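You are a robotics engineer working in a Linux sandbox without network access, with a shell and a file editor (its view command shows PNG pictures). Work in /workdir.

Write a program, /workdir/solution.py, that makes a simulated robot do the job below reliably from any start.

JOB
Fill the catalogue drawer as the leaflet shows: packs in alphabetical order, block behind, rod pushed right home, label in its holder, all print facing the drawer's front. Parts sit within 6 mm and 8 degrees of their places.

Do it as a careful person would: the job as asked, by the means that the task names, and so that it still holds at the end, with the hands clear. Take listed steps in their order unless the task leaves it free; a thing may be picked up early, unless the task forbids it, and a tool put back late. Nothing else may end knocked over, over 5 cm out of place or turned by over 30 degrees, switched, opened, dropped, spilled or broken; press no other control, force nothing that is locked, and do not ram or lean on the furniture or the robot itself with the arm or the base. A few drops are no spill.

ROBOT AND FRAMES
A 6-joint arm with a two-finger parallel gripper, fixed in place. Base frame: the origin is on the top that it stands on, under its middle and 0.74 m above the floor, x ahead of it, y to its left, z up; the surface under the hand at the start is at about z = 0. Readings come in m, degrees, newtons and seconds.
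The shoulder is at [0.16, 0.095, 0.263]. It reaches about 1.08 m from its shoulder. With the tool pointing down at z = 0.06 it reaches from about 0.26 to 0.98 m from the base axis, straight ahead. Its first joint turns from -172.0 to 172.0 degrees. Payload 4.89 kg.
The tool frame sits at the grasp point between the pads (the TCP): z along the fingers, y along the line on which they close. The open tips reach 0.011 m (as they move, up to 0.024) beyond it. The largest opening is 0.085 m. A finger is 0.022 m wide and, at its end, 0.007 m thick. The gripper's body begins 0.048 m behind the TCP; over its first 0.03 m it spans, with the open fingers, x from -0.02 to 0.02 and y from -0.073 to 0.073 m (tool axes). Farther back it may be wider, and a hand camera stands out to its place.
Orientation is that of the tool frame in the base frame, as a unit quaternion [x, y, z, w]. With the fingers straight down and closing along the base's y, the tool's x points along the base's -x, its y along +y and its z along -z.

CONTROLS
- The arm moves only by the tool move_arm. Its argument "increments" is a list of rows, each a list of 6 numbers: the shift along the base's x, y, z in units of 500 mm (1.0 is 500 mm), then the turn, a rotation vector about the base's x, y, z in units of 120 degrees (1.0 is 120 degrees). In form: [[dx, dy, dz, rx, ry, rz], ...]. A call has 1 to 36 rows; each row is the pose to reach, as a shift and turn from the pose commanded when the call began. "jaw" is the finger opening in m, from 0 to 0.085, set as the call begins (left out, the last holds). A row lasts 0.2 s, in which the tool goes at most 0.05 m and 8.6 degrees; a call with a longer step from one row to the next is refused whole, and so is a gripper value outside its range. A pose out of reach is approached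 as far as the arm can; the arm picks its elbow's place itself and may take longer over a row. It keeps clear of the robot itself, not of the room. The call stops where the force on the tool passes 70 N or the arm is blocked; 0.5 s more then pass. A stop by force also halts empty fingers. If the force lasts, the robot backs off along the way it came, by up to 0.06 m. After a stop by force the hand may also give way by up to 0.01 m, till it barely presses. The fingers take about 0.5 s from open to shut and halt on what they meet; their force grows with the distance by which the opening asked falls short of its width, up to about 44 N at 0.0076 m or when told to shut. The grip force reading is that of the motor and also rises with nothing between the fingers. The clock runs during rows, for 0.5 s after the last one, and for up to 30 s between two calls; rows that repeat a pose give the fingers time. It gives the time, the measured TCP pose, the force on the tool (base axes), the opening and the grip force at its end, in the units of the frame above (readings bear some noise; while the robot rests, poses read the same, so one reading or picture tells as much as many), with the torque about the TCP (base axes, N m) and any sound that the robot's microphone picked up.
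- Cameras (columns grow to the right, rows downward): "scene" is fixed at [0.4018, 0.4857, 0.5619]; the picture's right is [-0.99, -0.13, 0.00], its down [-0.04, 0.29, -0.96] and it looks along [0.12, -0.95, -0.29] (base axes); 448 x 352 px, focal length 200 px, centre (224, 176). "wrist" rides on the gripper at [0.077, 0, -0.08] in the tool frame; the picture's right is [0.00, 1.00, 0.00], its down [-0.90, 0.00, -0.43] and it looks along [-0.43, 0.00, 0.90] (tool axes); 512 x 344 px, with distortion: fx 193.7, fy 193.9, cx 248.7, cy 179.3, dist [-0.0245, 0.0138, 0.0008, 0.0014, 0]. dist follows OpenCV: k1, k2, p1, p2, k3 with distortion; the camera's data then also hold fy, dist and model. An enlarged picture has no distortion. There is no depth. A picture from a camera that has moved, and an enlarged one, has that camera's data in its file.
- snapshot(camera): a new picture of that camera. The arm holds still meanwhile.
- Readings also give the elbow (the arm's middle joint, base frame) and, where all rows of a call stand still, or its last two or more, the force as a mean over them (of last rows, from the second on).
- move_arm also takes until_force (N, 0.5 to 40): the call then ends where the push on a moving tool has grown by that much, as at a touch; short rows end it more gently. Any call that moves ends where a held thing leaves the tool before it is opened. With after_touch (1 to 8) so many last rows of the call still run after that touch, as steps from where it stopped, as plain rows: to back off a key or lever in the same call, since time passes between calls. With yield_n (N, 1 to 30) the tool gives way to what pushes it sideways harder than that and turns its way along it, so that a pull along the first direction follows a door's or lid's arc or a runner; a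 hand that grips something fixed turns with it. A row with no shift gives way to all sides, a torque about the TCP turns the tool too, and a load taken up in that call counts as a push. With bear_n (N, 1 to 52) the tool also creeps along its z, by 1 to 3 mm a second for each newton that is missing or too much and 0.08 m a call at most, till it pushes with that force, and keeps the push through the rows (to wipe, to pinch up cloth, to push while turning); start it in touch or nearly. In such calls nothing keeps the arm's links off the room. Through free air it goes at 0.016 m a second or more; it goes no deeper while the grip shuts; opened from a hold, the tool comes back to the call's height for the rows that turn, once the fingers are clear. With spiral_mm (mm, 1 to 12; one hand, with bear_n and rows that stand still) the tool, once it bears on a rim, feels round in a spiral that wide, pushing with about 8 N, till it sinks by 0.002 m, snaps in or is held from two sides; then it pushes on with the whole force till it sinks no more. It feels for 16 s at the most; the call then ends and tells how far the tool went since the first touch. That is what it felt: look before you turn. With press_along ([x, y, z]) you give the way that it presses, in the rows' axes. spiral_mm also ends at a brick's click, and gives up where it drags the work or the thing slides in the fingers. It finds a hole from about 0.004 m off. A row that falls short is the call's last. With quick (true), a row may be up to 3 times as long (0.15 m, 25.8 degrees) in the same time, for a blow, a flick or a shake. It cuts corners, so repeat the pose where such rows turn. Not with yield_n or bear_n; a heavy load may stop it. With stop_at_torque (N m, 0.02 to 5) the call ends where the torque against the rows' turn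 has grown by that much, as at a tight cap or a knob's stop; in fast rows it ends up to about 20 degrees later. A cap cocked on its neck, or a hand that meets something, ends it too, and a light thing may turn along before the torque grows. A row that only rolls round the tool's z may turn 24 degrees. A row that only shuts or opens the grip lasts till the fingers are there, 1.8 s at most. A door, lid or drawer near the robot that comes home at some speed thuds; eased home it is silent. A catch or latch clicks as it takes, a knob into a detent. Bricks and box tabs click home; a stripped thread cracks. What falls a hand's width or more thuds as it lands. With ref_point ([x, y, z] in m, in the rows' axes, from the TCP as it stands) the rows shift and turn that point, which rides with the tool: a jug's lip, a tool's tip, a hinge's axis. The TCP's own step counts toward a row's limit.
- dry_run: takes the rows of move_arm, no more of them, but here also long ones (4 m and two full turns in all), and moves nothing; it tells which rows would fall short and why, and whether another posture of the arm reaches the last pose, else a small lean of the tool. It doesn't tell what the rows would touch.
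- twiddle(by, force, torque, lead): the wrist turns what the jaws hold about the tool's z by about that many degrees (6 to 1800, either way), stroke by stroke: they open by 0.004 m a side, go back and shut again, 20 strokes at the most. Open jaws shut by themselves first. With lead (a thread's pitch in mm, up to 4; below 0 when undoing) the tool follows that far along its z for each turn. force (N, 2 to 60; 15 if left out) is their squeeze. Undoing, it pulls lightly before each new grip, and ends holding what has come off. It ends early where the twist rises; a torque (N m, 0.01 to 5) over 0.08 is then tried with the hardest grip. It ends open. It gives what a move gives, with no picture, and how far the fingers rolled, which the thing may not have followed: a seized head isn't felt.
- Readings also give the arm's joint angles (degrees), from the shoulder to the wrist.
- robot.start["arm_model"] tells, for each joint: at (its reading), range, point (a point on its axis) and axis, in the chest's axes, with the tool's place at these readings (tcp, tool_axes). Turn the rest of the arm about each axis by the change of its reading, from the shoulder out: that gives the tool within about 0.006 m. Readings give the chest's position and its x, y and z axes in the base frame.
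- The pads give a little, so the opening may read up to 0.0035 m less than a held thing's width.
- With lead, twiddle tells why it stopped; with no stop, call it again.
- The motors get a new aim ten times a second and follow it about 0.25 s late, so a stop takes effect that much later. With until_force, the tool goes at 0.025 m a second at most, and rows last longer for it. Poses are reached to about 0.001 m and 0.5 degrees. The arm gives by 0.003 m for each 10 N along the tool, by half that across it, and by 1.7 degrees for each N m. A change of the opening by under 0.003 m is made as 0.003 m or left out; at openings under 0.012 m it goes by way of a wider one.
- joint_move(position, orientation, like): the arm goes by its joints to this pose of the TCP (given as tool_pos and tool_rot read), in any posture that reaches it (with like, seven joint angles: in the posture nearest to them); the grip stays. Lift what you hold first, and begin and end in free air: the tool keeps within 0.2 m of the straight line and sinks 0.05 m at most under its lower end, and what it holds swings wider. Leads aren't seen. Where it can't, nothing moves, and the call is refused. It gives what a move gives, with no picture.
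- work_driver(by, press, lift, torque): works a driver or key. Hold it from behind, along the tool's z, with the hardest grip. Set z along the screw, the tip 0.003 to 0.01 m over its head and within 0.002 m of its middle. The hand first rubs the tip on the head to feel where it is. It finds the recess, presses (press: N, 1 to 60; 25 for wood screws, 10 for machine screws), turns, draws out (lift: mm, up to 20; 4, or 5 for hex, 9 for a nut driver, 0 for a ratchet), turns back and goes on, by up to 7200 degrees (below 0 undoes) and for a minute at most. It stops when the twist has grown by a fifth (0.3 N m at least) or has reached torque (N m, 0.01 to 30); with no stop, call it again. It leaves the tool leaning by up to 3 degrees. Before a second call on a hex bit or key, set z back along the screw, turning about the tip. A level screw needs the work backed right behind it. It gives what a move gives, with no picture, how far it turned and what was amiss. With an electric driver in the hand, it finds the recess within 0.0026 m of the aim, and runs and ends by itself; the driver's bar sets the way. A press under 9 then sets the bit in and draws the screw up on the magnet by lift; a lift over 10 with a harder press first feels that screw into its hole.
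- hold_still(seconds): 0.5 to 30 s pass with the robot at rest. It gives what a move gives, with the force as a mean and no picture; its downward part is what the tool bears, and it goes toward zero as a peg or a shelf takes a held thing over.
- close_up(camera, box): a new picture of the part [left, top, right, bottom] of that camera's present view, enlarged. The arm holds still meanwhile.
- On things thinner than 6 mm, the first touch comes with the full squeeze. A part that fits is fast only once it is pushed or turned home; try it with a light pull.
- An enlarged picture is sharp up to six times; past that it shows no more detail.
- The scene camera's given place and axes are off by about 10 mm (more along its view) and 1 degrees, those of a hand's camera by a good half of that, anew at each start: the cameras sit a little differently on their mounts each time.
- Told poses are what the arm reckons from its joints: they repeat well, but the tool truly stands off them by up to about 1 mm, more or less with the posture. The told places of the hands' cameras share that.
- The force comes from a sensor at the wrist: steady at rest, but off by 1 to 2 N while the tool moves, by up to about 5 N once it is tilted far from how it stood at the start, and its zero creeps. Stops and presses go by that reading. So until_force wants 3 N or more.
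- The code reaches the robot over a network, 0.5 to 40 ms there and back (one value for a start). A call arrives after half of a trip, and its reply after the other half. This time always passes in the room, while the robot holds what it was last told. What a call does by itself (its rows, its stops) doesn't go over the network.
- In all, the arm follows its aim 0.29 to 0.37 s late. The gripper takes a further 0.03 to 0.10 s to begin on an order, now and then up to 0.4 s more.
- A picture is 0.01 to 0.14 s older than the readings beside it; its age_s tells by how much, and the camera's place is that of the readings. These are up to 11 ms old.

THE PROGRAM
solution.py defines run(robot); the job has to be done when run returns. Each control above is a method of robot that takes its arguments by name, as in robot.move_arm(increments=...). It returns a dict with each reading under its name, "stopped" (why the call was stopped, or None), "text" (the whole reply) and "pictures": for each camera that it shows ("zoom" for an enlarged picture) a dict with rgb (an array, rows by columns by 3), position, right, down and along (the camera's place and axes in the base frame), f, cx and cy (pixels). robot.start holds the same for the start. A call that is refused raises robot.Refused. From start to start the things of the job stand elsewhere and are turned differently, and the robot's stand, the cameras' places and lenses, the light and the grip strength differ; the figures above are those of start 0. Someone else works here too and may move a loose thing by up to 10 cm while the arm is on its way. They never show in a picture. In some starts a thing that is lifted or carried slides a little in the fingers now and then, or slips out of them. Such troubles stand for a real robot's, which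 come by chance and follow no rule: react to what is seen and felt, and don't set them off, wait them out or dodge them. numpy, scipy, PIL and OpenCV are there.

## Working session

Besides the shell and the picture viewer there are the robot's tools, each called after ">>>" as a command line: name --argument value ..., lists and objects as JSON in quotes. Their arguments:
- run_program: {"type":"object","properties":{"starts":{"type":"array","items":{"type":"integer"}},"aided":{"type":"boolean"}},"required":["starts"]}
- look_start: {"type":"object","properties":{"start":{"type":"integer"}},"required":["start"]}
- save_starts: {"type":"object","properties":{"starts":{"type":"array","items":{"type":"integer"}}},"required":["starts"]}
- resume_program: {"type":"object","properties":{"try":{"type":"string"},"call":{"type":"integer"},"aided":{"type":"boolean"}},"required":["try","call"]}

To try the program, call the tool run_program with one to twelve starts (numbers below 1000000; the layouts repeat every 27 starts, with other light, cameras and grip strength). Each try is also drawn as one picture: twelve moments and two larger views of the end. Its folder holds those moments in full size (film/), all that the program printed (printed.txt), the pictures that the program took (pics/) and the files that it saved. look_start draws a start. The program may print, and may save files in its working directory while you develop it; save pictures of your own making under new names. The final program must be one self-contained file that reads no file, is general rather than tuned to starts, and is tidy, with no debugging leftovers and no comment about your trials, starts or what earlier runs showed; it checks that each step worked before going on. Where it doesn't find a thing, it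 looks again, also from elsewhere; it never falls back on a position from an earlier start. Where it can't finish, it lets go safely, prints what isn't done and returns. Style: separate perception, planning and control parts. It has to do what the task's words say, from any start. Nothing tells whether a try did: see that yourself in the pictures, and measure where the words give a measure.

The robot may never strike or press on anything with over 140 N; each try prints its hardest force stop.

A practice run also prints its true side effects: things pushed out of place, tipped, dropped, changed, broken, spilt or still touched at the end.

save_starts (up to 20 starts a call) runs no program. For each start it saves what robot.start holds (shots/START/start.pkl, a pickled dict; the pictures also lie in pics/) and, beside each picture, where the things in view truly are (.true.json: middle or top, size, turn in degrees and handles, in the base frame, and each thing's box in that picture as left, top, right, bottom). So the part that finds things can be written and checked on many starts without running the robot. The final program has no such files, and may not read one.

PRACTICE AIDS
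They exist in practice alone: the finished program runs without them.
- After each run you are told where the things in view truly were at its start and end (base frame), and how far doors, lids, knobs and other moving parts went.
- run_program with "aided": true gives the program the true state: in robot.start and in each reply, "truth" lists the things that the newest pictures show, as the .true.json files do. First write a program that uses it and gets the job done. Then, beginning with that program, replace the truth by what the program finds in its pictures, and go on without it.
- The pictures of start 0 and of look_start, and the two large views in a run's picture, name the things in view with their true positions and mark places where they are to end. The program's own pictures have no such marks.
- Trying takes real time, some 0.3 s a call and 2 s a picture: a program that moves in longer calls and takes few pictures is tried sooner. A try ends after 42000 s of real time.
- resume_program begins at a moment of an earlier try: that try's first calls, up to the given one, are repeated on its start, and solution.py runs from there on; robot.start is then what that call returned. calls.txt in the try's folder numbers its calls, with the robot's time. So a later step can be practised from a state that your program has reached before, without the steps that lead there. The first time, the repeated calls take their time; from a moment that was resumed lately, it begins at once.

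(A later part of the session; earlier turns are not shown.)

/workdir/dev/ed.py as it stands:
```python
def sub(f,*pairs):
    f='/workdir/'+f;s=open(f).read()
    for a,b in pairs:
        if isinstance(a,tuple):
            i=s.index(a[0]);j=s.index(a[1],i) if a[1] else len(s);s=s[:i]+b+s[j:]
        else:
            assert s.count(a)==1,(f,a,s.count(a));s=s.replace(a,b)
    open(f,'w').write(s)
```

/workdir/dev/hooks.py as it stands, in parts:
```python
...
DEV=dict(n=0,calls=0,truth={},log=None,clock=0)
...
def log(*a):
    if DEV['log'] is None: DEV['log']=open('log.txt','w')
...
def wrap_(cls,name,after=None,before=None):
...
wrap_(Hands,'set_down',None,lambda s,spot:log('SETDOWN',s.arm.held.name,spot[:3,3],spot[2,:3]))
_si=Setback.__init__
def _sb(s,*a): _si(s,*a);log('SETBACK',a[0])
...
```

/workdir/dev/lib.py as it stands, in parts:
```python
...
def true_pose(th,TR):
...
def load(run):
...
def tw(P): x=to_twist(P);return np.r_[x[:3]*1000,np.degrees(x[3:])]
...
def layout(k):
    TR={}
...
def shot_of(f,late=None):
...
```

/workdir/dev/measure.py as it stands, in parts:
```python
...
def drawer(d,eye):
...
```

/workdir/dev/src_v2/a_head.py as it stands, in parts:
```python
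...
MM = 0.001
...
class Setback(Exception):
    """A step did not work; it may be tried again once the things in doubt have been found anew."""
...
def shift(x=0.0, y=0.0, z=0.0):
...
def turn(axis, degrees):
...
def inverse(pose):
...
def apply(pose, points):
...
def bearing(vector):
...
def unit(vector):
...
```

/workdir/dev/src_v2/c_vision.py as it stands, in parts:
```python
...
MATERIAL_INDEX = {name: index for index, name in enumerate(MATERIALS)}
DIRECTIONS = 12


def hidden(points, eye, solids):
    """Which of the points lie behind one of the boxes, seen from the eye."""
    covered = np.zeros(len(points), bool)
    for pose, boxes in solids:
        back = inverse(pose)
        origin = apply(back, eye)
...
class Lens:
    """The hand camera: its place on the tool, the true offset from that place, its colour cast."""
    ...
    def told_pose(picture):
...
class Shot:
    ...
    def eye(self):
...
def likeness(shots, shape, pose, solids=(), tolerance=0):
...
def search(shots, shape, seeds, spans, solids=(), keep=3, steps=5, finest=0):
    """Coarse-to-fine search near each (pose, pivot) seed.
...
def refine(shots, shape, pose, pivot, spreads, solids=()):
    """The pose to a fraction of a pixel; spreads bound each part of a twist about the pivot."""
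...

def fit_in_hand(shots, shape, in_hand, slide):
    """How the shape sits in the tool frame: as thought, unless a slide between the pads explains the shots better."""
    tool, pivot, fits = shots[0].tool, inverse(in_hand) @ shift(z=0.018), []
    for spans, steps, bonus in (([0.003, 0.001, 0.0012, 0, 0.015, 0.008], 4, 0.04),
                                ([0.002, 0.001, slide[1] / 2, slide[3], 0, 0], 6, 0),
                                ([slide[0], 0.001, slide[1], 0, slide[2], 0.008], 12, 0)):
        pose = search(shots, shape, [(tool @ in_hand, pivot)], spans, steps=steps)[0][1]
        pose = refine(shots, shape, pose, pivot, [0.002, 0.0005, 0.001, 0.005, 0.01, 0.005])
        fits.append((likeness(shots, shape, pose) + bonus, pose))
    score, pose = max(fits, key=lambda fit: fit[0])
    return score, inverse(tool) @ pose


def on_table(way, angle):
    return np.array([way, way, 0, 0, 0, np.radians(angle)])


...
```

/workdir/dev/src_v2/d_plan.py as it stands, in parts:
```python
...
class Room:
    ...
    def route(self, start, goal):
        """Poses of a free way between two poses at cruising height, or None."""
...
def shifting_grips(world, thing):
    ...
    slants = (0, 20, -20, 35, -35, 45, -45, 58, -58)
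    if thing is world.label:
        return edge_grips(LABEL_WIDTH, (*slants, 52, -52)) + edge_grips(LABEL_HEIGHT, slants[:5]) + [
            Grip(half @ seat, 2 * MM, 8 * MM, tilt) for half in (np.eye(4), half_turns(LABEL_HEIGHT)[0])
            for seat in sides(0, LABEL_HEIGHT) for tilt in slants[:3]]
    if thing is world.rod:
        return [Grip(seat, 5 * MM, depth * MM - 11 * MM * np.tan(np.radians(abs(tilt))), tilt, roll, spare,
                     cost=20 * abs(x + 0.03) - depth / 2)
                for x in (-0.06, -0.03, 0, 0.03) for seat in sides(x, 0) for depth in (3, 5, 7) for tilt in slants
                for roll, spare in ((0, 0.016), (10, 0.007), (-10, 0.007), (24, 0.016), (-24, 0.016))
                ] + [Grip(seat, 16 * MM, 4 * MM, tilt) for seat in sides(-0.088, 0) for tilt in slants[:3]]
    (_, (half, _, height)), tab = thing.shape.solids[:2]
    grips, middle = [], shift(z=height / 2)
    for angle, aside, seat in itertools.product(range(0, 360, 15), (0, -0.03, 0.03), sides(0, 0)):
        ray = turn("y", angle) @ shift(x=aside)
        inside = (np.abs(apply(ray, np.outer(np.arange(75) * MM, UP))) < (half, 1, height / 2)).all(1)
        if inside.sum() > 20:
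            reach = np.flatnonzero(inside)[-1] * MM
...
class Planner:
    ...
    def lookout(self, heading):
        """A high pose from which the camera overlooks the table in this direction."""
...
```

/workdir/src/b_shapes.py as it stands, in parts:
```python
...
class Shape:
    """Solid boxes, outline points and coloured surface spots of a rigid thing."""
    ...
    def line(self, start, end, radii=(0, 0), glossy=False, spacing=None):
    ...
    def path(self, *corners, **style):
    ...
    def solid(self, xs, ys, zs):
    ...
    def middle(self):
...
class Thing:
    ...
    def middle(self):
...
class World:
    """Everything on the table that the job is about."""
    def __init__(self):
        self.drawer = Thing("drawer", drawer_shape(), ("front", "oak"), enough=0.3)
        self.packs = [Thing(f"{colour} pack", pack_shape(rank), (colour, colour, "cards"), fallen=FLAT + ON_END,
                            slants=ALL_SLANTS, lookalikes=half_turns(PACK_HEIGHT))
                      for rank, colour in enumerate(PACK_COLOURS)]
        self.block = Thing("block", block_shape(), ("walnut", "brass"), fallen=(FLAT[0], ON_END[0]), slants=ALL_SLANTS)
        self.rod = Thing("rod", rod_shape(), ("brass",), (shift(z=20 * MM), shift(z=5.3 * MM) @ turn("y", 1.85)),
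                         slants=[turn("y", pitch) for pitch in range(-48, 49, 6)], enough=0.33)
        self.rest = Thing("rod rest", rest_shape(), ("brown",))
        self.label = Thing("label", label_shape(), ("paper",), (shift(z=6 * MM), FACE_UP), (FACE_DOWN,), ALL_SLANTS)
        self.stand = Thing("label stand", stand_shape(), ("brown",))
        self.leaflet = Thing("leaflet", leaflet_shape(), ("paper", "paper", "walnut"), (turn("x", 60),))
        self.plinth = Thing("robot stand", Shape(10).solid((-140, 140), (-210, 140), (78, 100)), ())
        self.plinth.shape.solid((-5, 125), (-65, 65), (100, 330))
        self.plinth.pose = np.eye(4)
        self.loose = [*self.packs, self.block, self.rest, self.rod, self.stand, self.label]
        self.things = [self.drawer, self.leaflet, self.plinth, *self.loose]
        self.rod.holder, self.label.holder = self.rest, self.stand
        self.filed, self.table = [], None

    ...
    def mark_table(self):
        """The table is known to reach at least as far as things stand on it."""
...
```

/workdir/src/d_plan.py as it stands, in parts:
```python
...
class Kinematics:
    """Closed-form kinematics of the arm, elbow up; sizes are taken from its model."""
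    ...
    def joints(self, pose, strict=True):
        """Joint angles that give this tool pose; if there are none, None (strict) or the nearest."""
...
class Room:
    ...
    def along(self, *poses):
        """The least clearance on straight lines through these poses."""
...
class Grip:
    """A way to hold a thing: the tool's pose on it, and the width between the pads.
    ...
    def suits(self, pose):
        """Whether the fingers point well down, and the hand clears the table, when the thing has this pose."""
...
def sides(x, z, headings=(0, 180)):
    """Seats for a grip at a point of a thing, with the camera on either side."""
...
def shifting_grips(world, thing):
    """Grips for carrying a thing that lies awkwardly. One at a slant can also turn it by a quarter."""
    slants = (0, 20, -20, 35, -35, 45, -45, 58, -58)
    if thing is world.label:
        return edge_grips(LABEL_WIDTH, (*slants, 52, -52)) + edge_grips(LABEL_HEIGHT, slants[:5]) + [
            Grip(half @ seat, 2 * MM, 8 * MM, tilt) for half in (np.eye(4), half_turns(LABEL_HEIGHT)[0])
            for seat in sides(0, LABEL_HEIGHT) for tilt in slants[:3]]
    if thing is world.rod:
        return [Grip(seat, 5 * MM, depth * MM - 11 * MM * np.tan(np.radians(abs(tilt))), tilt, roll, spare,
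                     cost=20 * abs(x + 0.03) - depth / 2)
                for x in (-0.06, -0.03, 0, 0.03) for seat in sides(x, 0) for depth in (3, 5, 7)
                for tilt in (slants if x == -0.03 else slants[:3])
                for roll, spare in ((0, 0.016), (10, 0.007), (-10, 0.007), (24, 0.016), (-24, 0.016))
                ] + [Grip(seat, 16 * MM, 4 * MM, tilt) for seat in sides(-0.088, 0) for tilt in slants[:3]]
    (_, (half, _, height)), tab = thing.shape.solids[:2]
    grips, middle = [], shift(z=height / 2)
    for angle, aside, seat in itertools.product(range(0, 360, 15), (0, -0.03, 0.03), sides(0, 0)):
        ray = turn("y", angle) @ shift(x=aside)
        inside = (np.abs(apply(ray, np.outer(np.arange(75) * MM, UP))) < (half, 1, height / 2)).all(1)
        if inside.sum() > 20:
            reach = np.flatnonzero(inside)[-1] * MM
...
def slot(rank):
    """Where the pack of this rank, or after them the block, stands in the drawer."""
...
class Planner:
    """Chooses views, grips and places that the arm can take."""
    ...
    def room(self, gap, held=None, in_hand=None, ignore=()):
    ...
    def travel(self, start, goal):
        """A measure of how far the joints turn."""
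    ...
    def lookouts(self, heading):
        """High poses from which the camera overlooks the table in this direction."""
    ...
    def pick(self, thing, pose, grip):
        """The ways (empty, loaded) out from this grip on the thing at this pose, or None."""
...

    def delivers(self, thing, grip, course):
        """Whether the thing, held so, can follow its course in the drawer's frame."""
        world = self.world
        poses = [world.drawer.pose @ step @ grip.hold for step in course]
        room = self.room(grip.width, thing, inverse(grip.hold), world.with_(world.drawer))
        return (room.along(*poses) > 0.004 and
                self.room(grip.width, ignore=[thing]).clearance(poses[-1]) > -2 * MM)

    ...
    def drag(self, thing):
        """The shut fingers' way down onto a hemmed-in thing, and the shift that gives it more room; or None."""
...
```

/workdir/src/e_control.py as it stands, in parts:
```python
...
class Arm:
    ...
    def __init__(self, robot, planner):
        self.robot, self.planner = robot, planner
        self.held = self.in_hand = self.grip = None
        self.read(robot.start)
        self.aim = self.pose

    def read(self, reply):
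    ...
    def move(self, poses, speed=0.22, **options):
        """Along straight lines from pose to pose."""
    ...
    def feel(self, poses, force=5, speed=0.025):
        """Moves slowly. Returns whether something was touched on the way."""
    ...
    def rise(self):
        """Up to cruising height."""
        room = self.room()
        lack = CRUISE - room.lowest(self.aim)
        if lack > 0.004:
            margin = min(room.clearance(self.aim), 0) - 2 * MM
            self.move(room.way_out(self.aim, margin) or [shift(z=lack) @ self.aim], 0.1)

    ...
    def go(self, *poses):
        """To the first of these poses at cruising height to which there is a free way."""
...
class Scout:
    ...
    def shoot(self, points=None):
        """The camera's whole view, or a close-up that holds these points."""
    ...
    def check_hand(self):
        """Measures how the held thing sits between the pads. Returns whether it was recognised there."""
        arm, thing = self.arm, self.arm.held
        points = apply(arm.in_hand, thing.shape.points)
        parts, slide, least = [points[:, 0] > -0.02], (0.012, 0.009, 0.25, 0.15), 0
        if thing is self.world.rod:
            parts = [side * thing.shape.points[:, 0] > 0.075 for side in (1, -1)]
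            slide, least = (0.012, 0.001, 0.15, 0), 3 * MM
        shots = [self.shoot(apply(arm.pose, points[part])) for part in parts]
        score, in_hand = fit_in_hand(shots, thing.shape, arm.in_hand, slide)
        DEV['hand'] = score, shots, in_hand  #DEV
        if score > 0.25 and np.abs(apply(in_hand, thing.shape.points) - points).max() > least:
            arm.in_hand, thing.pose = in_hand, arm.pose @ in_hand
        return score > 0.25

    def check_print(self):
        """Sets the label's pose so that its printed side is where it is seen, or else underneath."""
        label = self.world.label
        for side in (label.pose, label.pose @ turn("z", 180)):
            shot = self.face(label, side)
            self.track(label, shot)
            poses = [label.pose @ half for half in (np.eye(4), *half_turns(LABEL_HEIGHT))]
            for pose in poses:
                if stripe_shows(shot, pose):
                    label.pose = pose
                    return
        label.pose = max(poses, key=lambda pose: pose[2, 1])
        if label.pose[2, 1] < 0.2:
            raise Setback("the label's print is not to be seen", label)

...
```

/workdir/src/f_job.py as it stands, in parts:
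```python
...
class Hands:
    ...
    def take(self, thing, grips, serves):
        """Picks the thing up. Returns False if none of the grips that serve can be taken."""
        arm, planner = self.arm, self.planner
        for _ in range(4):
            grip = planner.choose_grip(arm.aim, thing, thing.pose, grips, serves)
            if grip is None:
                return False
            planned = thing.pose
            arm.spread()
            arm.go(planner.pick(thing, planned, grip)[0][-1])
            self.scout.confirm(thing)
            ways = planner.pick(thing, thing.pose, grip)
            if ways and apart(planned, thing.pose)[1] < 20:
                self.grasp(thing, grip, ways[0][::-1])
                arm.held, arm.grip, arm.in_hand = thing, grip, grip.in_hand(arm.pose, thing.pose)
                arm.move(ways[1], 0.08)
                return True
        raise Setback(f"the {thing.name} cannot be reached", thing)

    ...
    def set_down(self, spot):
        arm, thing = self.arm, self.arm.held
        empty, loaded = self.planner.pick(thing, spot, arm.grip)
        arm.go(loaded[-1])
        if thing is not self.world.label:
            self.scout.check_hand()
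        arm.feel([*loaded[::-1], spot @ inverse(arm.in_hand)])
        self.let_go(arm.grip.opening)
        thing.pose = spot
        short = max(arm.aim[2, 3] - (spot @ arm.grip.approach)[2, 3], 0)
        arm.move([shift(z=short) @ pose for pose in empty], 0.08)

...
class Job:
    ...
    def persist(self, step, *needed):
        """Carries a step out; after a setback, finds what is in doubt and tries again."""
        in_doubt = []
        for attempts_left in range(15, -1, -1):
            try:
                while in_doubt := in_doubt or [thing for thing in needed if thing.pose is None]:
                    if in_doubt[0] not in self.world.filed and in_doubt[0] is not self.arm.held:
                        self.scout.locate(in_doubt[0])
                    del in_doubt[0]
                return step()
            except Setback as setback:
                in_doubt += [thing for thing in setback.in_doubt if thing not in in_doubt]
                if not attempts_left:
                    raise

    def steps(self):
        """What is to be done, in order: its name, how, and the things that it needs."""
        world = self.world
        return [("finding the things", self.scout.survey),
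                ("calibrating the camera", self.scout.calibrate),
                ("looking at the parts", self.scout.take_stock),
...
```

```bash
cd /workdir && cat > /tmp/e.py <<'EOF'
exec(open('/workdir/dev/ed.py').read())
sub('src/c_vision.py',
(('def fit_in_hand(','def on_table('),'''def fit_in_hand(shots, shape, in_hand, slips):
    """How the shape sits in the tool frame after the slip that explains the shots best, and how well it does."""
    tool, fits = shots[0].tool, []
    pivot = inverse(in_hand) @ shift(z=0.018) @ turn("y", bearing(-tool[2, [2, 0]]))
    for spans, steps, favour in slips:
        pose = search(shots, shape, [(tool @ in_hand, pivot)], spans, steps=steps)[0][1]
        pose = refine(shots, shape, pose, pivot, [0.002, 0.0005, 0.001, 0.005, 0.01, 0.005])
        fits.append((inverse(tool) @ pose, likeness(shots, shape, pose), favour))
    return max(fits, key=lambda fit: fit[1] + fit[2])[:2]


'''),
('''DIRECTIONS = 12
''','''DIRECTIONS = 12

# Ways to slip between the pads: the spans of a twist with z downward, search steps, and a bonus for the likely ones.
PART_SLIPS = (((0.003, 0.001, 0.0012, 0, 0.015, 0.008), 4, 0.06), ((0.002, 0.001, 0.009, 0, 0.012, 0.008), 8, 0.05),
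              ((0.002, 0.001, 0.0045, 0.15, 0, 0), 6, 0), ((0.012, 0.001, 0.009, 0, 0.25, 0.008), 12, 0))
ROD_SLIPS = (((0.0015, 0.001, 0.0012, 0, 0.015, 0.008), 4, 0.14), ((0.0015, 0.001, 0.003, 0, 0.15, 0.008), 12, 0.07),
             ((0.012, 0.001, 0.001, 0, 0.15, 0.008), 12, 0))
'''))
sub('src/e_control.py',
(('        points = apply(arm.in_hand, thing.shape.points)\n','    def check_print('),'''        points = apply(arm.as_taken, thing.shape.points)
        parts, slips, least = [points[:, 0] > -0.02], PART_SLIPS, 0
        if thing is self.world.rod:
            parts, slips, least = [side * thing.shape.points[:, 0] > 0.075 for side in (1, -1)], ROD_SLIPS, 3.5 * MM
        shots = [self.shoot(apply(arm.pose, points[part])) for part in parts]
        in_hand, score = fit_in_hand(shots, thing.shape, arm.as_taken, slips)
        DEV['hand'] = score, shots, in_hand  #DEV
        if score < 0.21:
            return False
        arm.in_hand = in_hand if np.abs(apply(in_hand, thing.shape.points) - points).max() > least else arm.as_taken
        thing.pose = arm.pose @ arm.in_hand
        return True

'''),
('self.held = self.in_hand = self.grip = None','self.held = self.grip = self.as_taken = self.in_hand = None'))
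sub('src/f_job.py',
('''                arm.held, arm.grip, arm.in_hand = thing, grip, grip.in_hand(arm.pose, thing.pose)
''','''                arm.held, arm.grip = thing, grip
                arm.as_taken = arm.in_hand = grip.in_hand(arm.pose, thing.pose)
'''))
EOF
python /tmp/e.py; dev/l.sh 045_start116 0 9999 'rod|SLIDE|SETBACK|SETDOWN' | cut -c1-150 | head -24; ls runs/045_start116/ | grep -i 'rod' | head -20
```

```text
[29 78] accept rod rest [0.53 0.53 0.16] [206.8 -180.3 11.47] 150.2 T[207. -180. 12.] y150.0 t0
[31 84] REJECT rod [0.17 0.16] [204.72 -177.7 20. ] -29.9 T[208. -181. 20.] y-120.0 t0
[33 86] REJECT rod [0.26 0.17] [204.29 -177.96 20. ] -29.8 T[208. -181. 20.] y-120.0 t0
[35 88] accept rod [0.42 0.33] [218.01 -185.51 20. ] 150.5 T[208. -181. 20.] y-120.0 t0
[41 96] REJECT3 rod [0.25] [209.24 -179.54 17.29] 150.6 [0.07 0. 1. ] T[208. -181. 20.] y-120.0 t0
[41 96] REJECT3 rod [0.23] [199.61 -180.36 51.78] -32.5 [0.37 -0.07 0.93] T[208. -181. 20.] y-120.0 t0
[43 117] REJECT rod [0.17 0.08 0.07] [797.26 -165.69 5.31] 169.9 T[208. -181. 20.] y-120.0 t0
[45 125] REJECT rod [] [-149.54 -572.86 5.31] 99.0 T[208. -181. 20.] y-120.0 t0
[47 129] REJECT rod [0.1 0.1] [101.18 -174.62 20. ] 176.2 T[208. -181. 20.] y-120.0 t0
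[157 373] STEP start_rod cpu 77
[160 377] REJECT rod [0.32 0.18] [203.88 -178.94 20. ] -29.5 T[208. -181. 20.] y-120.0 t0
[162 379] REJECT rod [0.32 0.17] [203.93 -178.94 20. ] -29.5 T[208. -181. 20.] y-120.0 t0
[164 382] REJECT rod [] [517.05 -339.96 20. ] -60.1 T[208. -181. 20.] y-120.0 t0
[166 386] REJECT rod [] [746.38 -590.22 5.31] -86.4 T[208. -181. 20.] y-120.0 t0
[168 390] REJECT rod [] [634.12 -341.96 20. ] -155.4 T[208. -181. 20.] y-120.0 t0
[170 394] REJECT rod [] [723.12 -593.21 20. ] 80.2 T[208. -181. 20.] y-120.0 t0
[176 406] REJECT3 rod [0.08] [547.75 -226.15 71.84] -163.6 [0.8 0.03 0.6 ] T[208. -181. 20.] y-120.0 t0
[182 428] REJECT3 rod [0.15 0.15 0.14] [537.97 -222.82 90.05] -167.1 [0.49 -0. 0.87] T[208. -181. 20.] y-120.0 t0
[196 460] REJECT rod [0.32 0.18] [206.02 -179.71 20. ] -29.5 T[208. -181. 20.] y-120.0 t0
[198 462] accept rod [0.35 0.3 ] [204.5 -178.67 20. ] -29.5 T[208. -181. 20.] y-120.0 t0
[200 467] accept rod [0.24] [209.27 -180.26 19.99] -29.8 T[208. -181. 20.] y-120.0 t0
[203 477] gripped rod 0.0048 [0.4 0.1 -0.7] [-0.28 0.04 0. -0.14 0.07 0.03]
[204 480] SETBACK the rod slipped out of the fingers
[207 484] accept rod rest [0.45] [207.38 -179.89 11.46] 150.3 T[207. -180. 12.] y150.0 t0
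v029_rod_rest.jpg
v031_rod_no.jpg
v033_rod_no.jpg
v035_rod.jpg
v041_rod_no0.jpg
v041_rod_no1.jpg
v041_rod_no2.jpg
v043_rod_no.jpg
v045_rod_no.jpg
v047_rod_no.jpg
v160_rod_no.jpg
v162_rod_no.jpg
v164_rod_no.jpg
v166_rod_no.jpg
v168_rod_no.jpg
v170_rod_no.jpg
v176_rod_no0.jpg
v176_rod_no1.jpg
v176_rod_no2.jpg
v182_rod_no0.jpg
```

```bash
cd /workdir && cd runs/045_start116 && python ../../dev/mont.py /workdir/pics/m.png 2 0 0.7 v029_rod_rest.jpg v033_rod_no.jpg v198_rod.jpg v200_rod.jpg
```

```text
(no output)
```

View /workdir/pics/m.png

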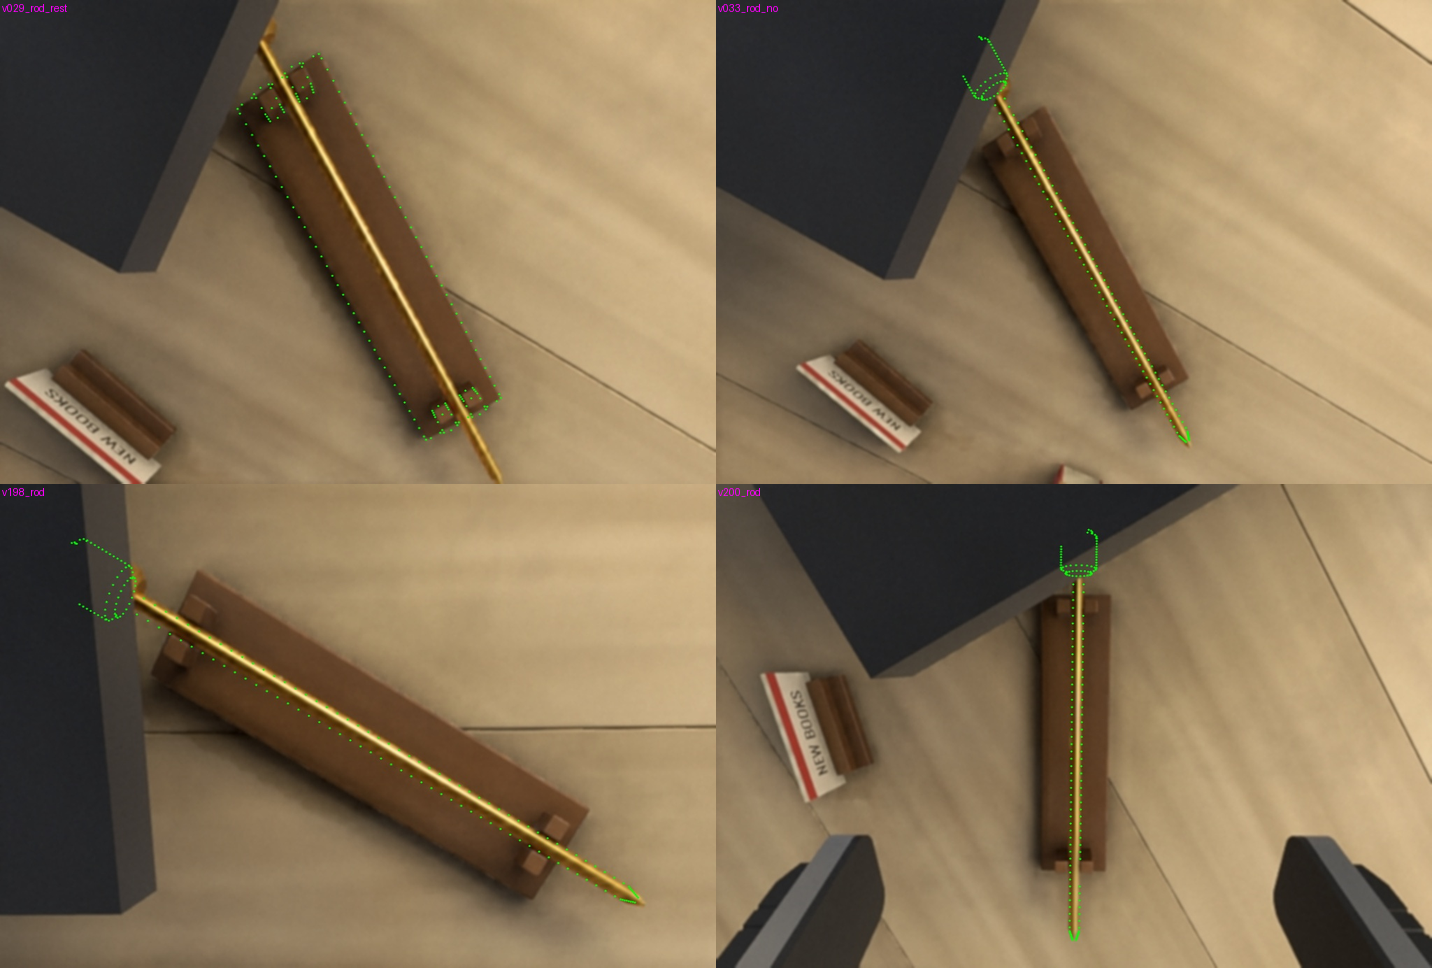

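```bash
cd /workdir && cat > /tmp/b.py <<'EOF'
exec(open('/workdir/dev/lib.py').read())
R='/workdir/runs/045_start116/'
k=1/(2*.7)
obs={'top':[(29,120,272),(33,885-716,279),(198,121,913-484),(200,871-716,678-484)],'bot':[(29,156,271),(33,914-716,277),(198,156,891-484)]}
for name,O in obs.items():
    A=0;b=0
    for n,u,v in O:
        s,W=shot_of(R+f's{n:03d}.pkl');d=unit(s.eye[:3,:3]@np.r_[((np.array([u,v])+.5)*k-.5-s.centre)/s.f,1]);M=np.eye(3)-np.outer(d,d);A=A+M;b=b+M@s.eye[:3,3]
    print(name,np.linalg.solve(A,b)*1000)
for k in (0,5,8,12,20):
    st=pickle.load(open(f'/workdir/shots/{k}/start.pkl','rb'));print(st['chest position'],st['chest axes'])
s,W=shot_of(R+'s033.pkl');print(W.plinth.pose,s.d['poses']['robot stand'])
EOF
python /tmp/b.py; grep -n "def _acc" -A4 dev/hooks.py | head -3 | cut -c1-120
```

```text
top [ 151.47 -215.12  104.12]
bot [ 156.03 -212.29   90.68]
[0.0002, 0.0001, 0.263] [[1.0, 0.0, 0.0], [0.0, 1.0, 0.0], [0.0, 0.0, 1.0]]
[-0.0001, -0.0, 0.2631] [[1.0, -0.0002, 0.0], [0.0002, 1.0, 0.0], [0.0, 0.0, 1.0]]
[-0.0, -0.0001, 0.2628] [[1.0, -0.0004, 0.0], [0.0004, 1.0, 0.0], [0.0, 0.0, 1.0]]
[-0.0003, -0.0, 0.2629] [[1.0, 0.0002, 0.0], [-0.0002, 1.0, 0.0], [0.0, 0.0, 1.0]]
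[-0.0001, 0.0001, 0.2631] [[1.0, 0.0, 0.0], [0.0, 1.0, 0.0], [0.0, 0.0, 1.0]]
[[1. 0. 0. 0.]
 [0. 1. 0. 0.]
 [0. 0. 1. 0.]
 [0. 0. 0. 1.]] [[1. 0. 0. 0.]
 [0. 1. 0. 0.]
 [0. 0. 1. 0.]
 [0. 0. 0. 1.]]
50:def _acc(s,r,b,thing,shots,poses,*a):
51-    P=thing.pose if r else poses[0];sh,so=s.world.figure(thing)
52-    log(('accept' if r else 'REJECT')+'3'*(len(shots)>1),thing.name,np.sort([f[0] for f in DEV['fits']])[::-1][:3],ap
```

```bash
cd /workdir && cat > /tmp/b.py <<'EOF'
exec(open('/workdir/dev/lib.py').read())
np.set_printoptions(precision=1)
T=[]
for R in sorted(glob.glob('/workdir/runs/04[45]*'))+sorted(glob.glob('/workdir/runs/036*')):
    fs=sorted(glob.glob(R+'/s*.pkl'))[:45]
    if not fs: continue
    for cy,sg in ((-212,1),(145,-1)):
        sh=Shape(3)
        for z in (80,100): sh.path((150,cy+sg*100,z),(150,cy,z),(50,cy,z))
        sh.line((150,cy,80),(150,cy,100));sh.solid((-100,150),(cy,cy+sg*300),(80,100))
        S=[]
        for f in fs:
            d=pickle.load(open(f,'rb'));p=d['pic'];l=apply(inverse(Lens.told_pose(p)),np.array([.15,cy*MM,.1]));u=l[:2]/l[2]*p['f']+(p['cx'],p['cy'])
            if l[2]>0 and l[2]<.45 and 30<u[0]<480 and 30<u[1]<310: S.append(shot_of(f)[0])
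        if len(S)<2: continue
        S=S[:8];pv=shift(.15,cy*MM,.09)
        sc,P,_=search(S,sh,[(np.eye(4),pv)],[.025,.025,.01,0,0,0],steps=10)[0]
        P=refine(S,sh,P,pv,[.003,.003,.003,1e-5,1e-5,.005])
        print(R[14:],cy,len(S),round(likeness(S,sh,P),2),apply(P,np.array([150,cy,100])*MM)*1000,tw(P)[5].round(1))
EOF
python /tmp/b.py
```

```text
044_start102 -212 3 0.32 [ 152.2 -214.1   95.8] 0.0
044_start102 145 3 0.32 [149.9 130.2  92.4] -0.1
044_start104 -212 3 0.34 [ 152.5 -216.2   92.4] 0.1
044_start104 145 8 0.31 [150.9 130.4  89.6] 0.1
044_start106 -212 3 0.32 [ 152.2 -218.1   93.8] 0.1
044_start106 145 3 0.3 [152.6 129.4  90.8] 0.3
044_start111 -212 3 0.31 [ 152.5 -216.5   90.6] 0.0
044_start111 145 3 0.3 [150.6 134.   97.6] 0.0
045_start106 -212 3 0.34 [ 151.  -219.8  102.8] 0.2
045_start106 145 3 0.31 [152.4 130.1 104.1] 0.1
045_start108 -212 3 0.33 [ 152.3 -216.9   91.9] 0.0
045_start108 145 3 0.33 [150.7 131.5  91.2] 0.1
045_start109 -212 3 0.28 [ 152.8 -215.8   91.5] -0.0
045_start109 145 5 0.27 [150.8 130.  102.3] -0.1
045_start110 -212 4 0.36 [ 148.9 -217.8   98.8] 0.1
045_start110 145 3 0.34 [151.2 129.7 104.1] -0.0
045_start113 -212 6 0.36 [ 151.9 -215.8  103.2] -0.1
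045_start113 145 8 0.31 [151.3 129.8 103.2] -0.4
045_start116 -212 8 0.33 [ 150.8 -215.9  102.6] 0.4
045_start116 145 3 0.31 [152.1 129.7 104.4] 0.2
045_start118 -212 3 0.3 [ 152.2 -217.8   91.4] 0.2
045_start118 145 3 0.33 [150.7 129.3 102.2] 0.0
045_start120 -212 4 0.37 [ 151.  -215.7  101.7] 0.0
045_start120 145 3 0.3 [151.8 130.9  90.6] 0.3
036_start12 -212 2 0.34 [ 153.9 -218.8  108.3] -0.0
036_start12 145 8 0.32 [150.5 129.6 102.7] -0.2
036_start14 -212 3 0.34 [ 151.8 -216.4   92.8] 0.1
036_start14 145 5 0.31 [149.6 130.3 102.6] 0.2
036_start5 -212 6 0.32 [ 150.7 -213.2  101.8] -0.1
036_start5 145 8 0.29 [151.1 129.9  90.8] -0.7
036_start6 -212 4 0.35 [ 150.8 -216.9  103.6] -0.5
036_start6 145 3 0.31 [152.2 130.5  91.4] 0.1
```

```bash
cd /workdir && cat > /tmp/e.py <<'EOF'
exec(open('/workdir/dev/ed.py').read())
sub('src/b_shapes.py',('solid((-140, 140), (-210, 140), (78, 100))','solid((-153, 153), (-218, 132), (83, 104))'))
EOF
python /tmp/e.py; cat dev/t_plan.py
```

```text
exec(open('/workdir/dev/lib.py').read())
import sys
for k in range(int(sys.argv[1]),27,int(sys.argv[2])):
    st=pickle.load(open(f'/workdir/shots/{k}/start.pkl','rb'));TR=layout(k);W=World();P=Planner(W,Kinematics(st));t0=time.time()
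    for t in W.things[:-1]: t.pose=true_pose(t,TR)
    if W.stand.pose is None and W.label.pose is not None: W.stand.pose=upright(W.label.pose)
    W.table=[t.middle[:2] for t in W.things if t.pose is not None];out=[];A=P.lookout(0)
    def errand(t,g,c):
        if t.pose is None: return '?'
        if not P.can_deliver(t,g,c): return 'NODELIV'
        x=P.choose_grip(A,t,t.pose,g,lambda q:P.delivers(t,q,c))
        if x: return f'{x.cost:.0f}'
        d=P.detour(t,[q for q in plainest(g,12) if P.delivers(t,q,c)])
        return f'shift({d[0][0].cost:.1f},{apart(d[1],t.pose)[0]:.2f},{np.degrees(np.arccos(-d[0][0].hold[2,2])):.0f},r{d[0][0].roll})' if d else 'NONE'
    for r,t in enumerate([*W.packs,W.block]):
        out.append(errand(t,*((pack_grips(),pack_course(r)) if r<5 else (block_grips(),block_course()))));t.pose=W.drawer.pose@slot(r);W.filed.append(t)
    if not P.can_thread():
        s=P.handy_spot(P.can_thread);out.append(f'slide{tw(inverse(W.drawer.pose@shift(y=.078))@s@shift(y=.078))[[0,1,5]].round()}');W.put(W.drawer,s)
    out.append('rod:'+errand(W.rod,rod_grips(),rod_course()));W.rod.pose=W.drawer.pose@rod_at(ROD_HOME);W.filed.append(W.rod)
    out.append('label:'+errand(W.label,label_grips(),label_course()))
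    print(k,*out,f'{time.time()-t0:.0f}s',flush=True)
```

```bash
cd /workdir && python - <<'EOF'
exec(open('/workdir/dev/ed.py').read())
sub('dev/t_plan.py',('for t in W.things[:-1]:','for t in [W.drawer,W.leaflet,*W.loose]:'),('W.table=[t.middle[:2] for t in W.things if t.pose is not None];out=[];A=P.lookout(0)','W.mark_table();out=[];A=P.lookouts(0)[0]'))
EOF
export OMP_NUM_THREADS=1 OPENBLAS_NUM_THREADS=1; (timeout 550 python dev/t_plan.py 0 2 > /tmp/p0.txt 2>&1 &); timeout 550 python dev/t_plan.py 1 2 > /tmp/p1.txt 2>&1; sleep 15; sort -n /tmp/p0.txt /tmp/p1.txt
```

```text
0 0 0 0 0 1 0 rod:2 label:0 0s
1 0 0 0 0 1 0 rod:shift(0.4,0.09,20,r0) label:? 6s
2 0 0 0 0 1 0 rod:-1 label:1 0s
3 0 0 0 0 4 0 rod:-1 label:0 0s
4 0 0 1 0 0 0 rod:1 label:0 0s
5 2 0 0 0 0 0 rod:shift(-0.2,0.12,35,r0) label:0 3s
6 0 0 0 0 0 0 rod:shift(-1.2,0.03,20,r0) label:0 1s
7 0 1 0 0 0 0 slide[  0.  -0. -30.] rod:1 label:0 0s
8 0 0 0 0 0 0 rod:shift(-1.2,0.06,20,r0) label:0 3s
9 0 0 0 0 0 0 rod:-1 label:0 0s
10 0 0 0 0 3 0 rod:1 label:0 0s
11 0 0 0 0 1 0 slide[-0. -0. 30.] rod:0 label:1 0s
12 0 0 0 0 0 0 slide[  0.  -0. -45.] rod:NONE label:0 1s
13 0 0 0 0 4 0 rod:0 label:0 0s
14 0 0 1 NODELIV NODELIV 2 slide[-0. -0. 60.] rod:shift(3.2,0.16,46,r10) label:? 7s
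15 0 1 0 0 1 0 rod:shift(0.4,0.14,20,r0) label:0 3s
16 0 0 0 0 0 0 slide[-0. -0. 15.] rod:0 label:0 0s
17 0 0 0 0 0 0 rod:shift(-1.6,0.11,20,r0) label:0 1s
18 0 0 0 0 1 0 slide[-0. -0. 30.] rod:shift(-0.2,0.09,20,r0) label:0 1s
19 0 1 0 0 1 0 slide[  0.  -0. -15.] rod:1 label:0 0s
20 0 0 0 0 4 0 slide[  0.  -0. -15.] rod:shift(0.4,0.09,20,r0) label:0 1s
21 0 0 0 0 1 0 rod:0 label:0 0s
22 0 0 0 0 2 0 rod:-1 label:1 0s
23 0 0 0 0 0 0 slide[-0. -0. 30.] rod:1 label:1 0s
24 0 0 0 0 1 0 slide[-0. -0. 15.] rod:shift(0.4,0.09,20,r0) label:0 5s
25 0 0 0 0 0 0 rod:2 label:0 0s
26 0 0 0 0 1 0 rod:0 label:1 0s
```

```bash
cd /workdir && cat > /tmp/b.py <<'EOF'
exec(open('/workdir/dev/lib.py').read())
for k in (12,14,5):
    st=pickle.load(open(f'/workdir/shots/{k}/start.pkl','rb'));TR=layout(k);W=World();P=Planner(W,Kinematics(st))
    for t in [W.drawer,W.leaflet,*W.loose]: t.pose=true_pose(t,TR)
    W.mark_table()
    for r,t in enumerate([*W.packs,W.block]): t.pose=W.drawer.pose@slot(r);W.filed.append(t)
    print(k,W.rod.pose[:3,3],bearing(W.rod.pose[:3,0]))
    for x in (-.06,-.045,-.03,-.015,0,.015,.03,.045,.06):
        o=[]
        for h in (0,180):
          for tilt in (0,10,-10,20,-20,28,-28,35,-35,45,-45,58,-58):
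            rs=[roll for roll in (0,10,-10,24,-24,35,-35) if any((lambda g:g.suits(W.rod.pose) and P.pick(W.rod,W.rod.pose,g))(Grip(sides(x,0,[h])[0],5*MM,d*MM-11*MM*np.tan(np.radians(abs(tilt))),tilt,roll,sp)) for d in (3,) for sp in (.016,.007))]
            if rs: o.append(f'{h}/{tilt}:{rs}')
        print(' ',x,*o)
    print(P.drag(W.rod) and P.drag(W.rod)[1])
EOF
python /tmp/b.py; grep -h "SETDOWN rod\|hand rod\|SETBACK" runs/*_start12/log.txt | cut -c1-200 | head -20
```

```text
12 [ 0.2  -0.13  0.01] 54.0
  -0.06
  -0.045
  -0.03
  -0.015
  0
  0.015
  0.03 0/45:[0] 180/-45:[0]
  0.045 0/45:[0] 180/-45:[0]
  0.06
None
14 [ 0.22 -0.07  0.02] 57.00000000000001
  -0.06 0/0:[35] 0/10:[35] 0/-10:[35] 0/20:[35] 0/-20:[35] 0/28:[35] 0/35:[35] 0/45:[24, 35] 0/58:[10, 24] 180/0:[-35] 180/10:[-35] 180/-10:[-35] 180/20:[-35] 180/-20:[-35] 180/-28:[-35] 180/-35:[-35] 180/-45:[-24, -35]
  -0.045 0/0:[35] 0/10:[35] 0/-10:[35] 0/20:[35] 0/28:[35] 0/35:[24, 35] 0/45:[24, 35] 0/58:[0, 10, 24] 180/0:[-35] 180/10:[-35] 180/-10:[-35] 180/20:[-35] 180/-20:[-35] 180/-28:[-35] 180/-35:[-24, -35] 180/-45:[-24, -35]
  -0.03 0/0:[35] 0/10:[35] 0/-10:[35] 0/20:[35] 0/-20:[35] 0/28:[35] 0/35:[24, 35] 0/45:[10, 24, 35] 0/58:[0, 10, -10, 24] 180/0:[-35] 180/10:[-35] 180/-10:[-35] 180/20:[-24, -35] 180/-20:[-35] 180/28:[-35] 180/-28:[-35] 180/-35:[-24, -35] 180/-45:[-10, -24, -35]
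  -0.015 0/0:[35] 0/10:[35] 0/-10:[35] 0/20:[35] 0/-20:[35] 0/28:[24, 35] 0/35:[24, 35] 0/45:[10, 24, 35] 0/58:[0, 10, -10, 24] 180/0:[-35] 180/10:[-35] 180/-10:[-35] 180/20:[-24, -35] 180/-20:[-35] 180/28:[-35] 180/-28:[-24, -35] 180/35:[-35] 180/-35:[-24, -35] 180/-45:[-10, -24, -35]
  0 0/0:[35] 0/10:[35] 0/-10:[35] 0/20:[35] 0/-20:[24, 35] 0/28:[24, 35] 0/-28:[35] 0/35:[24, 35] 0/45:[0, 10, 24, 35] 0/58:[0, 10, -10, 24] 180/0:[-35] 180/10:[-35] 180/-10:[-35] 180/20:[-24, -35] 180/-20:[-35] 180/28:[-24, -35] 180/-28:[-24, -35] 180/35:[-35] 180/-35:[-24, -35] 180/-45:[0, -10, -24, -35]
  0.015 0/0:[35] 0/10:[35] 0/-10:[35] 0/20:[24, 35] 0/-20:[35] 0/28:[24, 35] 0/-28:[24, 35] 0/35:[10, 24, 35] 0/-35:[35] 0/45:[0, 10, 24, 35] 0/58:[0, 10, -10] 180/0:[-35] 180/10:[-35] 180/-10:[-35] 180/20:[-35] 180/-20:[-24, -35] 180/28:[-24, -35] 180/-28:[-24, -35] 180/35:[-24, -35] 180/-35:[-10, -24, -35] 180/45:[-35] 180/-45:[0, -10, -24, -35]
  0.03 0/0:[35] 0/10:[35] 0/-10:[35] 0/20:[24, 35] 0/-20:[35] 0/28:[24, 35] 0/-28:[24, 35] 0/35:[10, 24, 35] 0/-35:[24, 35] 0/45:[0, 10, -10, 24, 35] 0/-45:[35] 0/58:[0, -10] 180/0:[-35] 180/10:[-35] 180/-10:[-35] 180/20:[-35] 180/-20:[-24, -35] 180/28:[-24, -35] 180/-28:[-24, -35] 180/35:[-24, -35] 180/-35:[-10, -24, -35] 180/45:[-24, -35] 180/-45:[0, 10, -10, -24, -35]
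  0.045 0/0:[35] 0/10:[35] 0/-10:[35] 0/20:[24, 35] 0/-20:[35] 0/28:[10, 24, 35] 0/-28:[35] 0/35:[0, 10, 24, 35] 0/-35:[24, 35] 0/45:[0, 10, -10, 24, -24, 35] 0/-45:[24, 35] 180/0:[-35] 180/10:[-35] 180/-10:[-35] 180/20:[-35] 180/-20:[-24, -35] 180/28:[-35] 180/-28:[-10, -24, -35] 180/35:[-24, -35] 180/-35:[0, -10, -24, -35] 180/45:[-24, -35] 180/-45:[0, 10, -10, 24, -24, -35]
  0.06 0/0:[35] 0/10:[24, 35] 0/-10:[35] 0/20:[24, 35] 0/-20:[35] 0/28:[10, 24, 35] 0/-28:[35] 0/35:[0, 10, -10, 24, 35] 0/-35:[24, 35] 0/45:[0, 10, -10, 24, -24, 35] 0/-45:[24, 35] 180/0:[-35] 180/10:[-35] 180/-10:[-24, -35] 180/20:[-35] 180/-20:[-24, -35] 180/28:[-35] 180/-28:[-10, -24, -35] 180/35:[-24, -35] 180/-35:[0, 10, -10, -24, -35] 180/45:[-24, -35] 180/-45:[0, 10, -10, 24, -24, -35]
None
5 [0.15 0.18 0.02] 52.0
  -0.06 0/28:[24, -35] 0/35:[0, 10, -10, 24, -24, 35, -35] 0/45:[0, 10, -10, 24, -24, 35, -35] 0/58:[0, 10, -10, 24, -24] 180/-28:[-24, 35] 180/-35:[0, -10, 24, -24, 35, -35] 180/-45:[0, -10, 24, -24, 35, -35]
  -0.045 0/20:[35, -35] 0/28:[24, -24, 35, -35] 0/35:[0, 10, -10, 24, -24, 35, -35] 0/45:[0, 10, -10, 24, -24, 35, -35] 0/58:[0, 10, -10, 24] 180/-20:[35, -35] 180/-28:[24, -24, 35, -35] 180/-35:[0, -10, 24, -24, 35, -35] 180/-45:[0, -10, 24, -24, 35, -35]
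  -0.03 0/20:[35, -35] 0/28:[0, 10, -10, 24, -24, 35, -35] 0/35:[0, 10, -10, 24, -24, 35, -35] 0/45:[0, 10, -10, 24, -24, 35, -35] 0/58:[0, 10, -10, 24] 180/-20:[35, -35] 180/-28:[0, -10, 24, -24, 35, -35] 180/-35:[0, -10, 24, -24, 35, -35] 180/-45:[0, -10, 24, -24, 35, -35]
  -0.015 0/10:[-35] 0/20:[24, -24, 35, -35] 0/28:[0, 10, -10, 24, -24, 35, -35] 0/35:[0, 10, -10, 24, -24, 35, -35] 0/45:[0, 10, -10, 24, -24, 35, -35] 0/58:[0, 10, 24] 180/-10:[35] 180/-20:[24, -24, 35, -35] 180/-28:[0, -10, 24, -24, 35, -35] 180/-35:[0, -10, 24, -24, 35, -35] 180/-45:[0, -10, 24, -24, 35, -35]
  0 0/10:[35, -35] 0/20:[10, 24, -24, 35, -35] 0/28:[0, 10, -10, 24, -24, 35, -35] 0/35:[0, 10, -10, 24, -24, 35, -35] 0/45:[0, 10, -10, 24, -24, 35, -35] 0/58:[0, 10] 180/-10:[35, -35] 180/-20:[-10, 24, -24, 35, -35] 180/-28:[0, -10, 24, -24, 35, -35] 180/-35:[0, -10, 24, -24, 35, -35] 180/-45:[0, -10, 24, -24, 35, -35]
  0.015 0/10:[35, -35] 0/20:[0, 10, -10, 24, -24, 35, -35] 0/28:[0, 10, -10, 24, -24, 35, -35] 0/35:[0, 10, -10, 24, -24, 35, -35] 0/45:[0, 10, -10, 24, -24, 35, -35] 0/58:[0, 10] 180/-10:[35, -35] 180/-20:[0, -10, 24, -24, 35, -35] 180/-28:[0, -10, 24, -24, 35, -35] 180/-35:[0, -10, 24, -24, 35, -35] 180/-45:[0, -10, 24, -24, 35, -35]
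  0.03 0/0:[-35] 0/10:[24, -24, 35, -35] 0/20:[0, 10, -10, 24, -24, 35, -35] 0/28:[0, 10, -10, 24, -24, 35, -35] 0/35:[0, 10, -10, 24, -24, 35, -35] 0/45:[0, 10, -10, 24, -24, 35, -35] 180/0:[35] 180/-10:[-24, 35, -35] 180/-20:[0, -10, 24, -24, 35, -35] 180/-28:[0, -10, 24, -24, 35, -35] 180/-35:[0, -10, 24, -24, 35, -35] 180/-45:[-10, 24, -24, -35]
  0.045 0/0:[-35] 0/10:[24, -24, 35, -35] 0/20:[0, 10, -10, 24, -24, 35, -35] 0/28:[0, 10, -10, 24, -24, 35, -35] 0/35:[0, 10, -10, 24, -24, 35, -35] 0/45:[0, -10] 180/0:[35] 180/-10:[-24, 35, -35] 180/-20:[0, -10, 24, -24, 35, -35] 180/-28:[0, -10, 24, -24, -35] 180/-35:[0, -10, -24, -35] 180/-45:[0]
  0.06 0/20:[-24] 0/28:[10, -10, 24, -24, -35] 0/35:[0, 10, -10, 24, -24, 35, -35] 0/45:[0, 10, -10, 24, -24, 35] 180/-20:[24] 180/-28:[-10, 24, -24] 180/-35:[0, -10, -24, -35] 180/-45:[-35]
None
[43 94] SETBACK the red pack slipped out of the fingers
[48 104] SETBACK there is no place to look from
[50 108] SETBACK there is no place to look from
[52 112] SETBACK there is no place to look from
[54 116] SETBACK there is no place to look from
[56 120] SETBACK there is no place to look from
[58 123] SETBACK there is no place to look from
[60 127] SETBACK there is no place to look from
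[62 131] SETBACK there is no place to look from
[64 134] SETBACK there is no place to look from
```

```bash
cd /workdir && cat > /tmp/e.py <<'EOF'
exec(open('/workdir/dev/ed.py').read())
sub('src/d_plan.py',
('''for depth in (3, 5, 7)
                for tilt in (slants if x == -0.03 else slants[:3])
''','''for depth in (3, 5, 7) for tilt in slants
'''),
('cost=20 * abs(x + 0.03) - depth / 2)','cost=(20 + 2 * abs(tilt)) * abs(x + 0.03) - depth / 2)'),
('''    def delivers(self, thing, grip, course):
''','''    def can_skim(self, room, start, goal):
        """Whether the hand can go straight from one low pose to the other without tipping its load."""
        level = np.abs(start[2, :3] - goal[2, :3]).max() < 0.05
        return level and self.travel(start, goal) < 0.8 and room.along(start, goal) > 2 * MM

    def delivers(self, thing, grip, course):
'''))
sub('src/f_job.py',
('''        """Picks the thing up. Returns False''','''        """Picks the thing up, just clear of the table. Returns False'''),
('arm.move(ways[1], 0.08)','arm.move(ways[1][:1], 0.08)'),
('''        arm.go(loaded[-1])
        if thing is not self.world.label:
            self.scout.check_hand()
        arm.feel(''','''        if self.planner.can_skim(arm.room(), arm.aim, loaded[0]):
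            del loaded[1:]
        else:
            arm.go(loaded[-1])
            if thing is not self.world.label:
                self.scout.check_hand()
        arm.feel('''),
('''            except Setback as setback:
                in_doubt += [thing for thing in setback.in_doubt if thing not in in_doubt]
                if not attempts_left:
                    raise
''','''            except Setback as setback:
                in_doubt += [thing for thing in setback.in_doubt if thing not in in_doubt]
                if not attempts_left:
                    raise
            except (ArithmeticError, LookupError, TypeError, ValueError, cv2.error) as error:
                import traceback; log('Error', traceback.format_exc())  #DEV
                in_doubt = [thing for thing in (*needed, self.world.drawer) if thing.pose is not None]
                if not attempts_left:
                    raise Setback(f"what was seen made no sense ({error})") from error
'''))
sub('src/e_control.py',('or [shift(z=lack) @ self.aim], 0.1)','or [shift(z=lack) @ self.aim], 0.08)'))
sub('dev/hooks.py',("_si=Setback","wrap_(Arm,'can_run',lambda s,r,b,route:r or log('SHORT dry',s.planner.kinematics.joints(s.aim,False),s.planner.kinematics.joints(route[-1],False),DEV['reply']['text'][:150].replace(chr(10),'|')))\n_si=Setback"))
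EOF
python /tmp/e.py; export OMP_NUM_THREADS=1; for k in 12 14 5 1; do python dev/t_plan.py $k 99; done; dev/db.sh
```

```text
12 0 0 0 0 0 0 slide[  0.  -0. -45.] rod:shift(8.1,0.09,45,r0) label:0 4s
14 0 0 1 NODELIV NODELIV 2 slide[-0. -0. 60.] rod:shift(3.2,0.16,46,r10) label:? 14s
5 2 0 0 0 0 0 rod:shift(-0.2,0.12,35,r0) label:0 3s
1 0 0 0 0 1 0 rod:shift(-0.2,0.09,35,r0) label:? 7s
```

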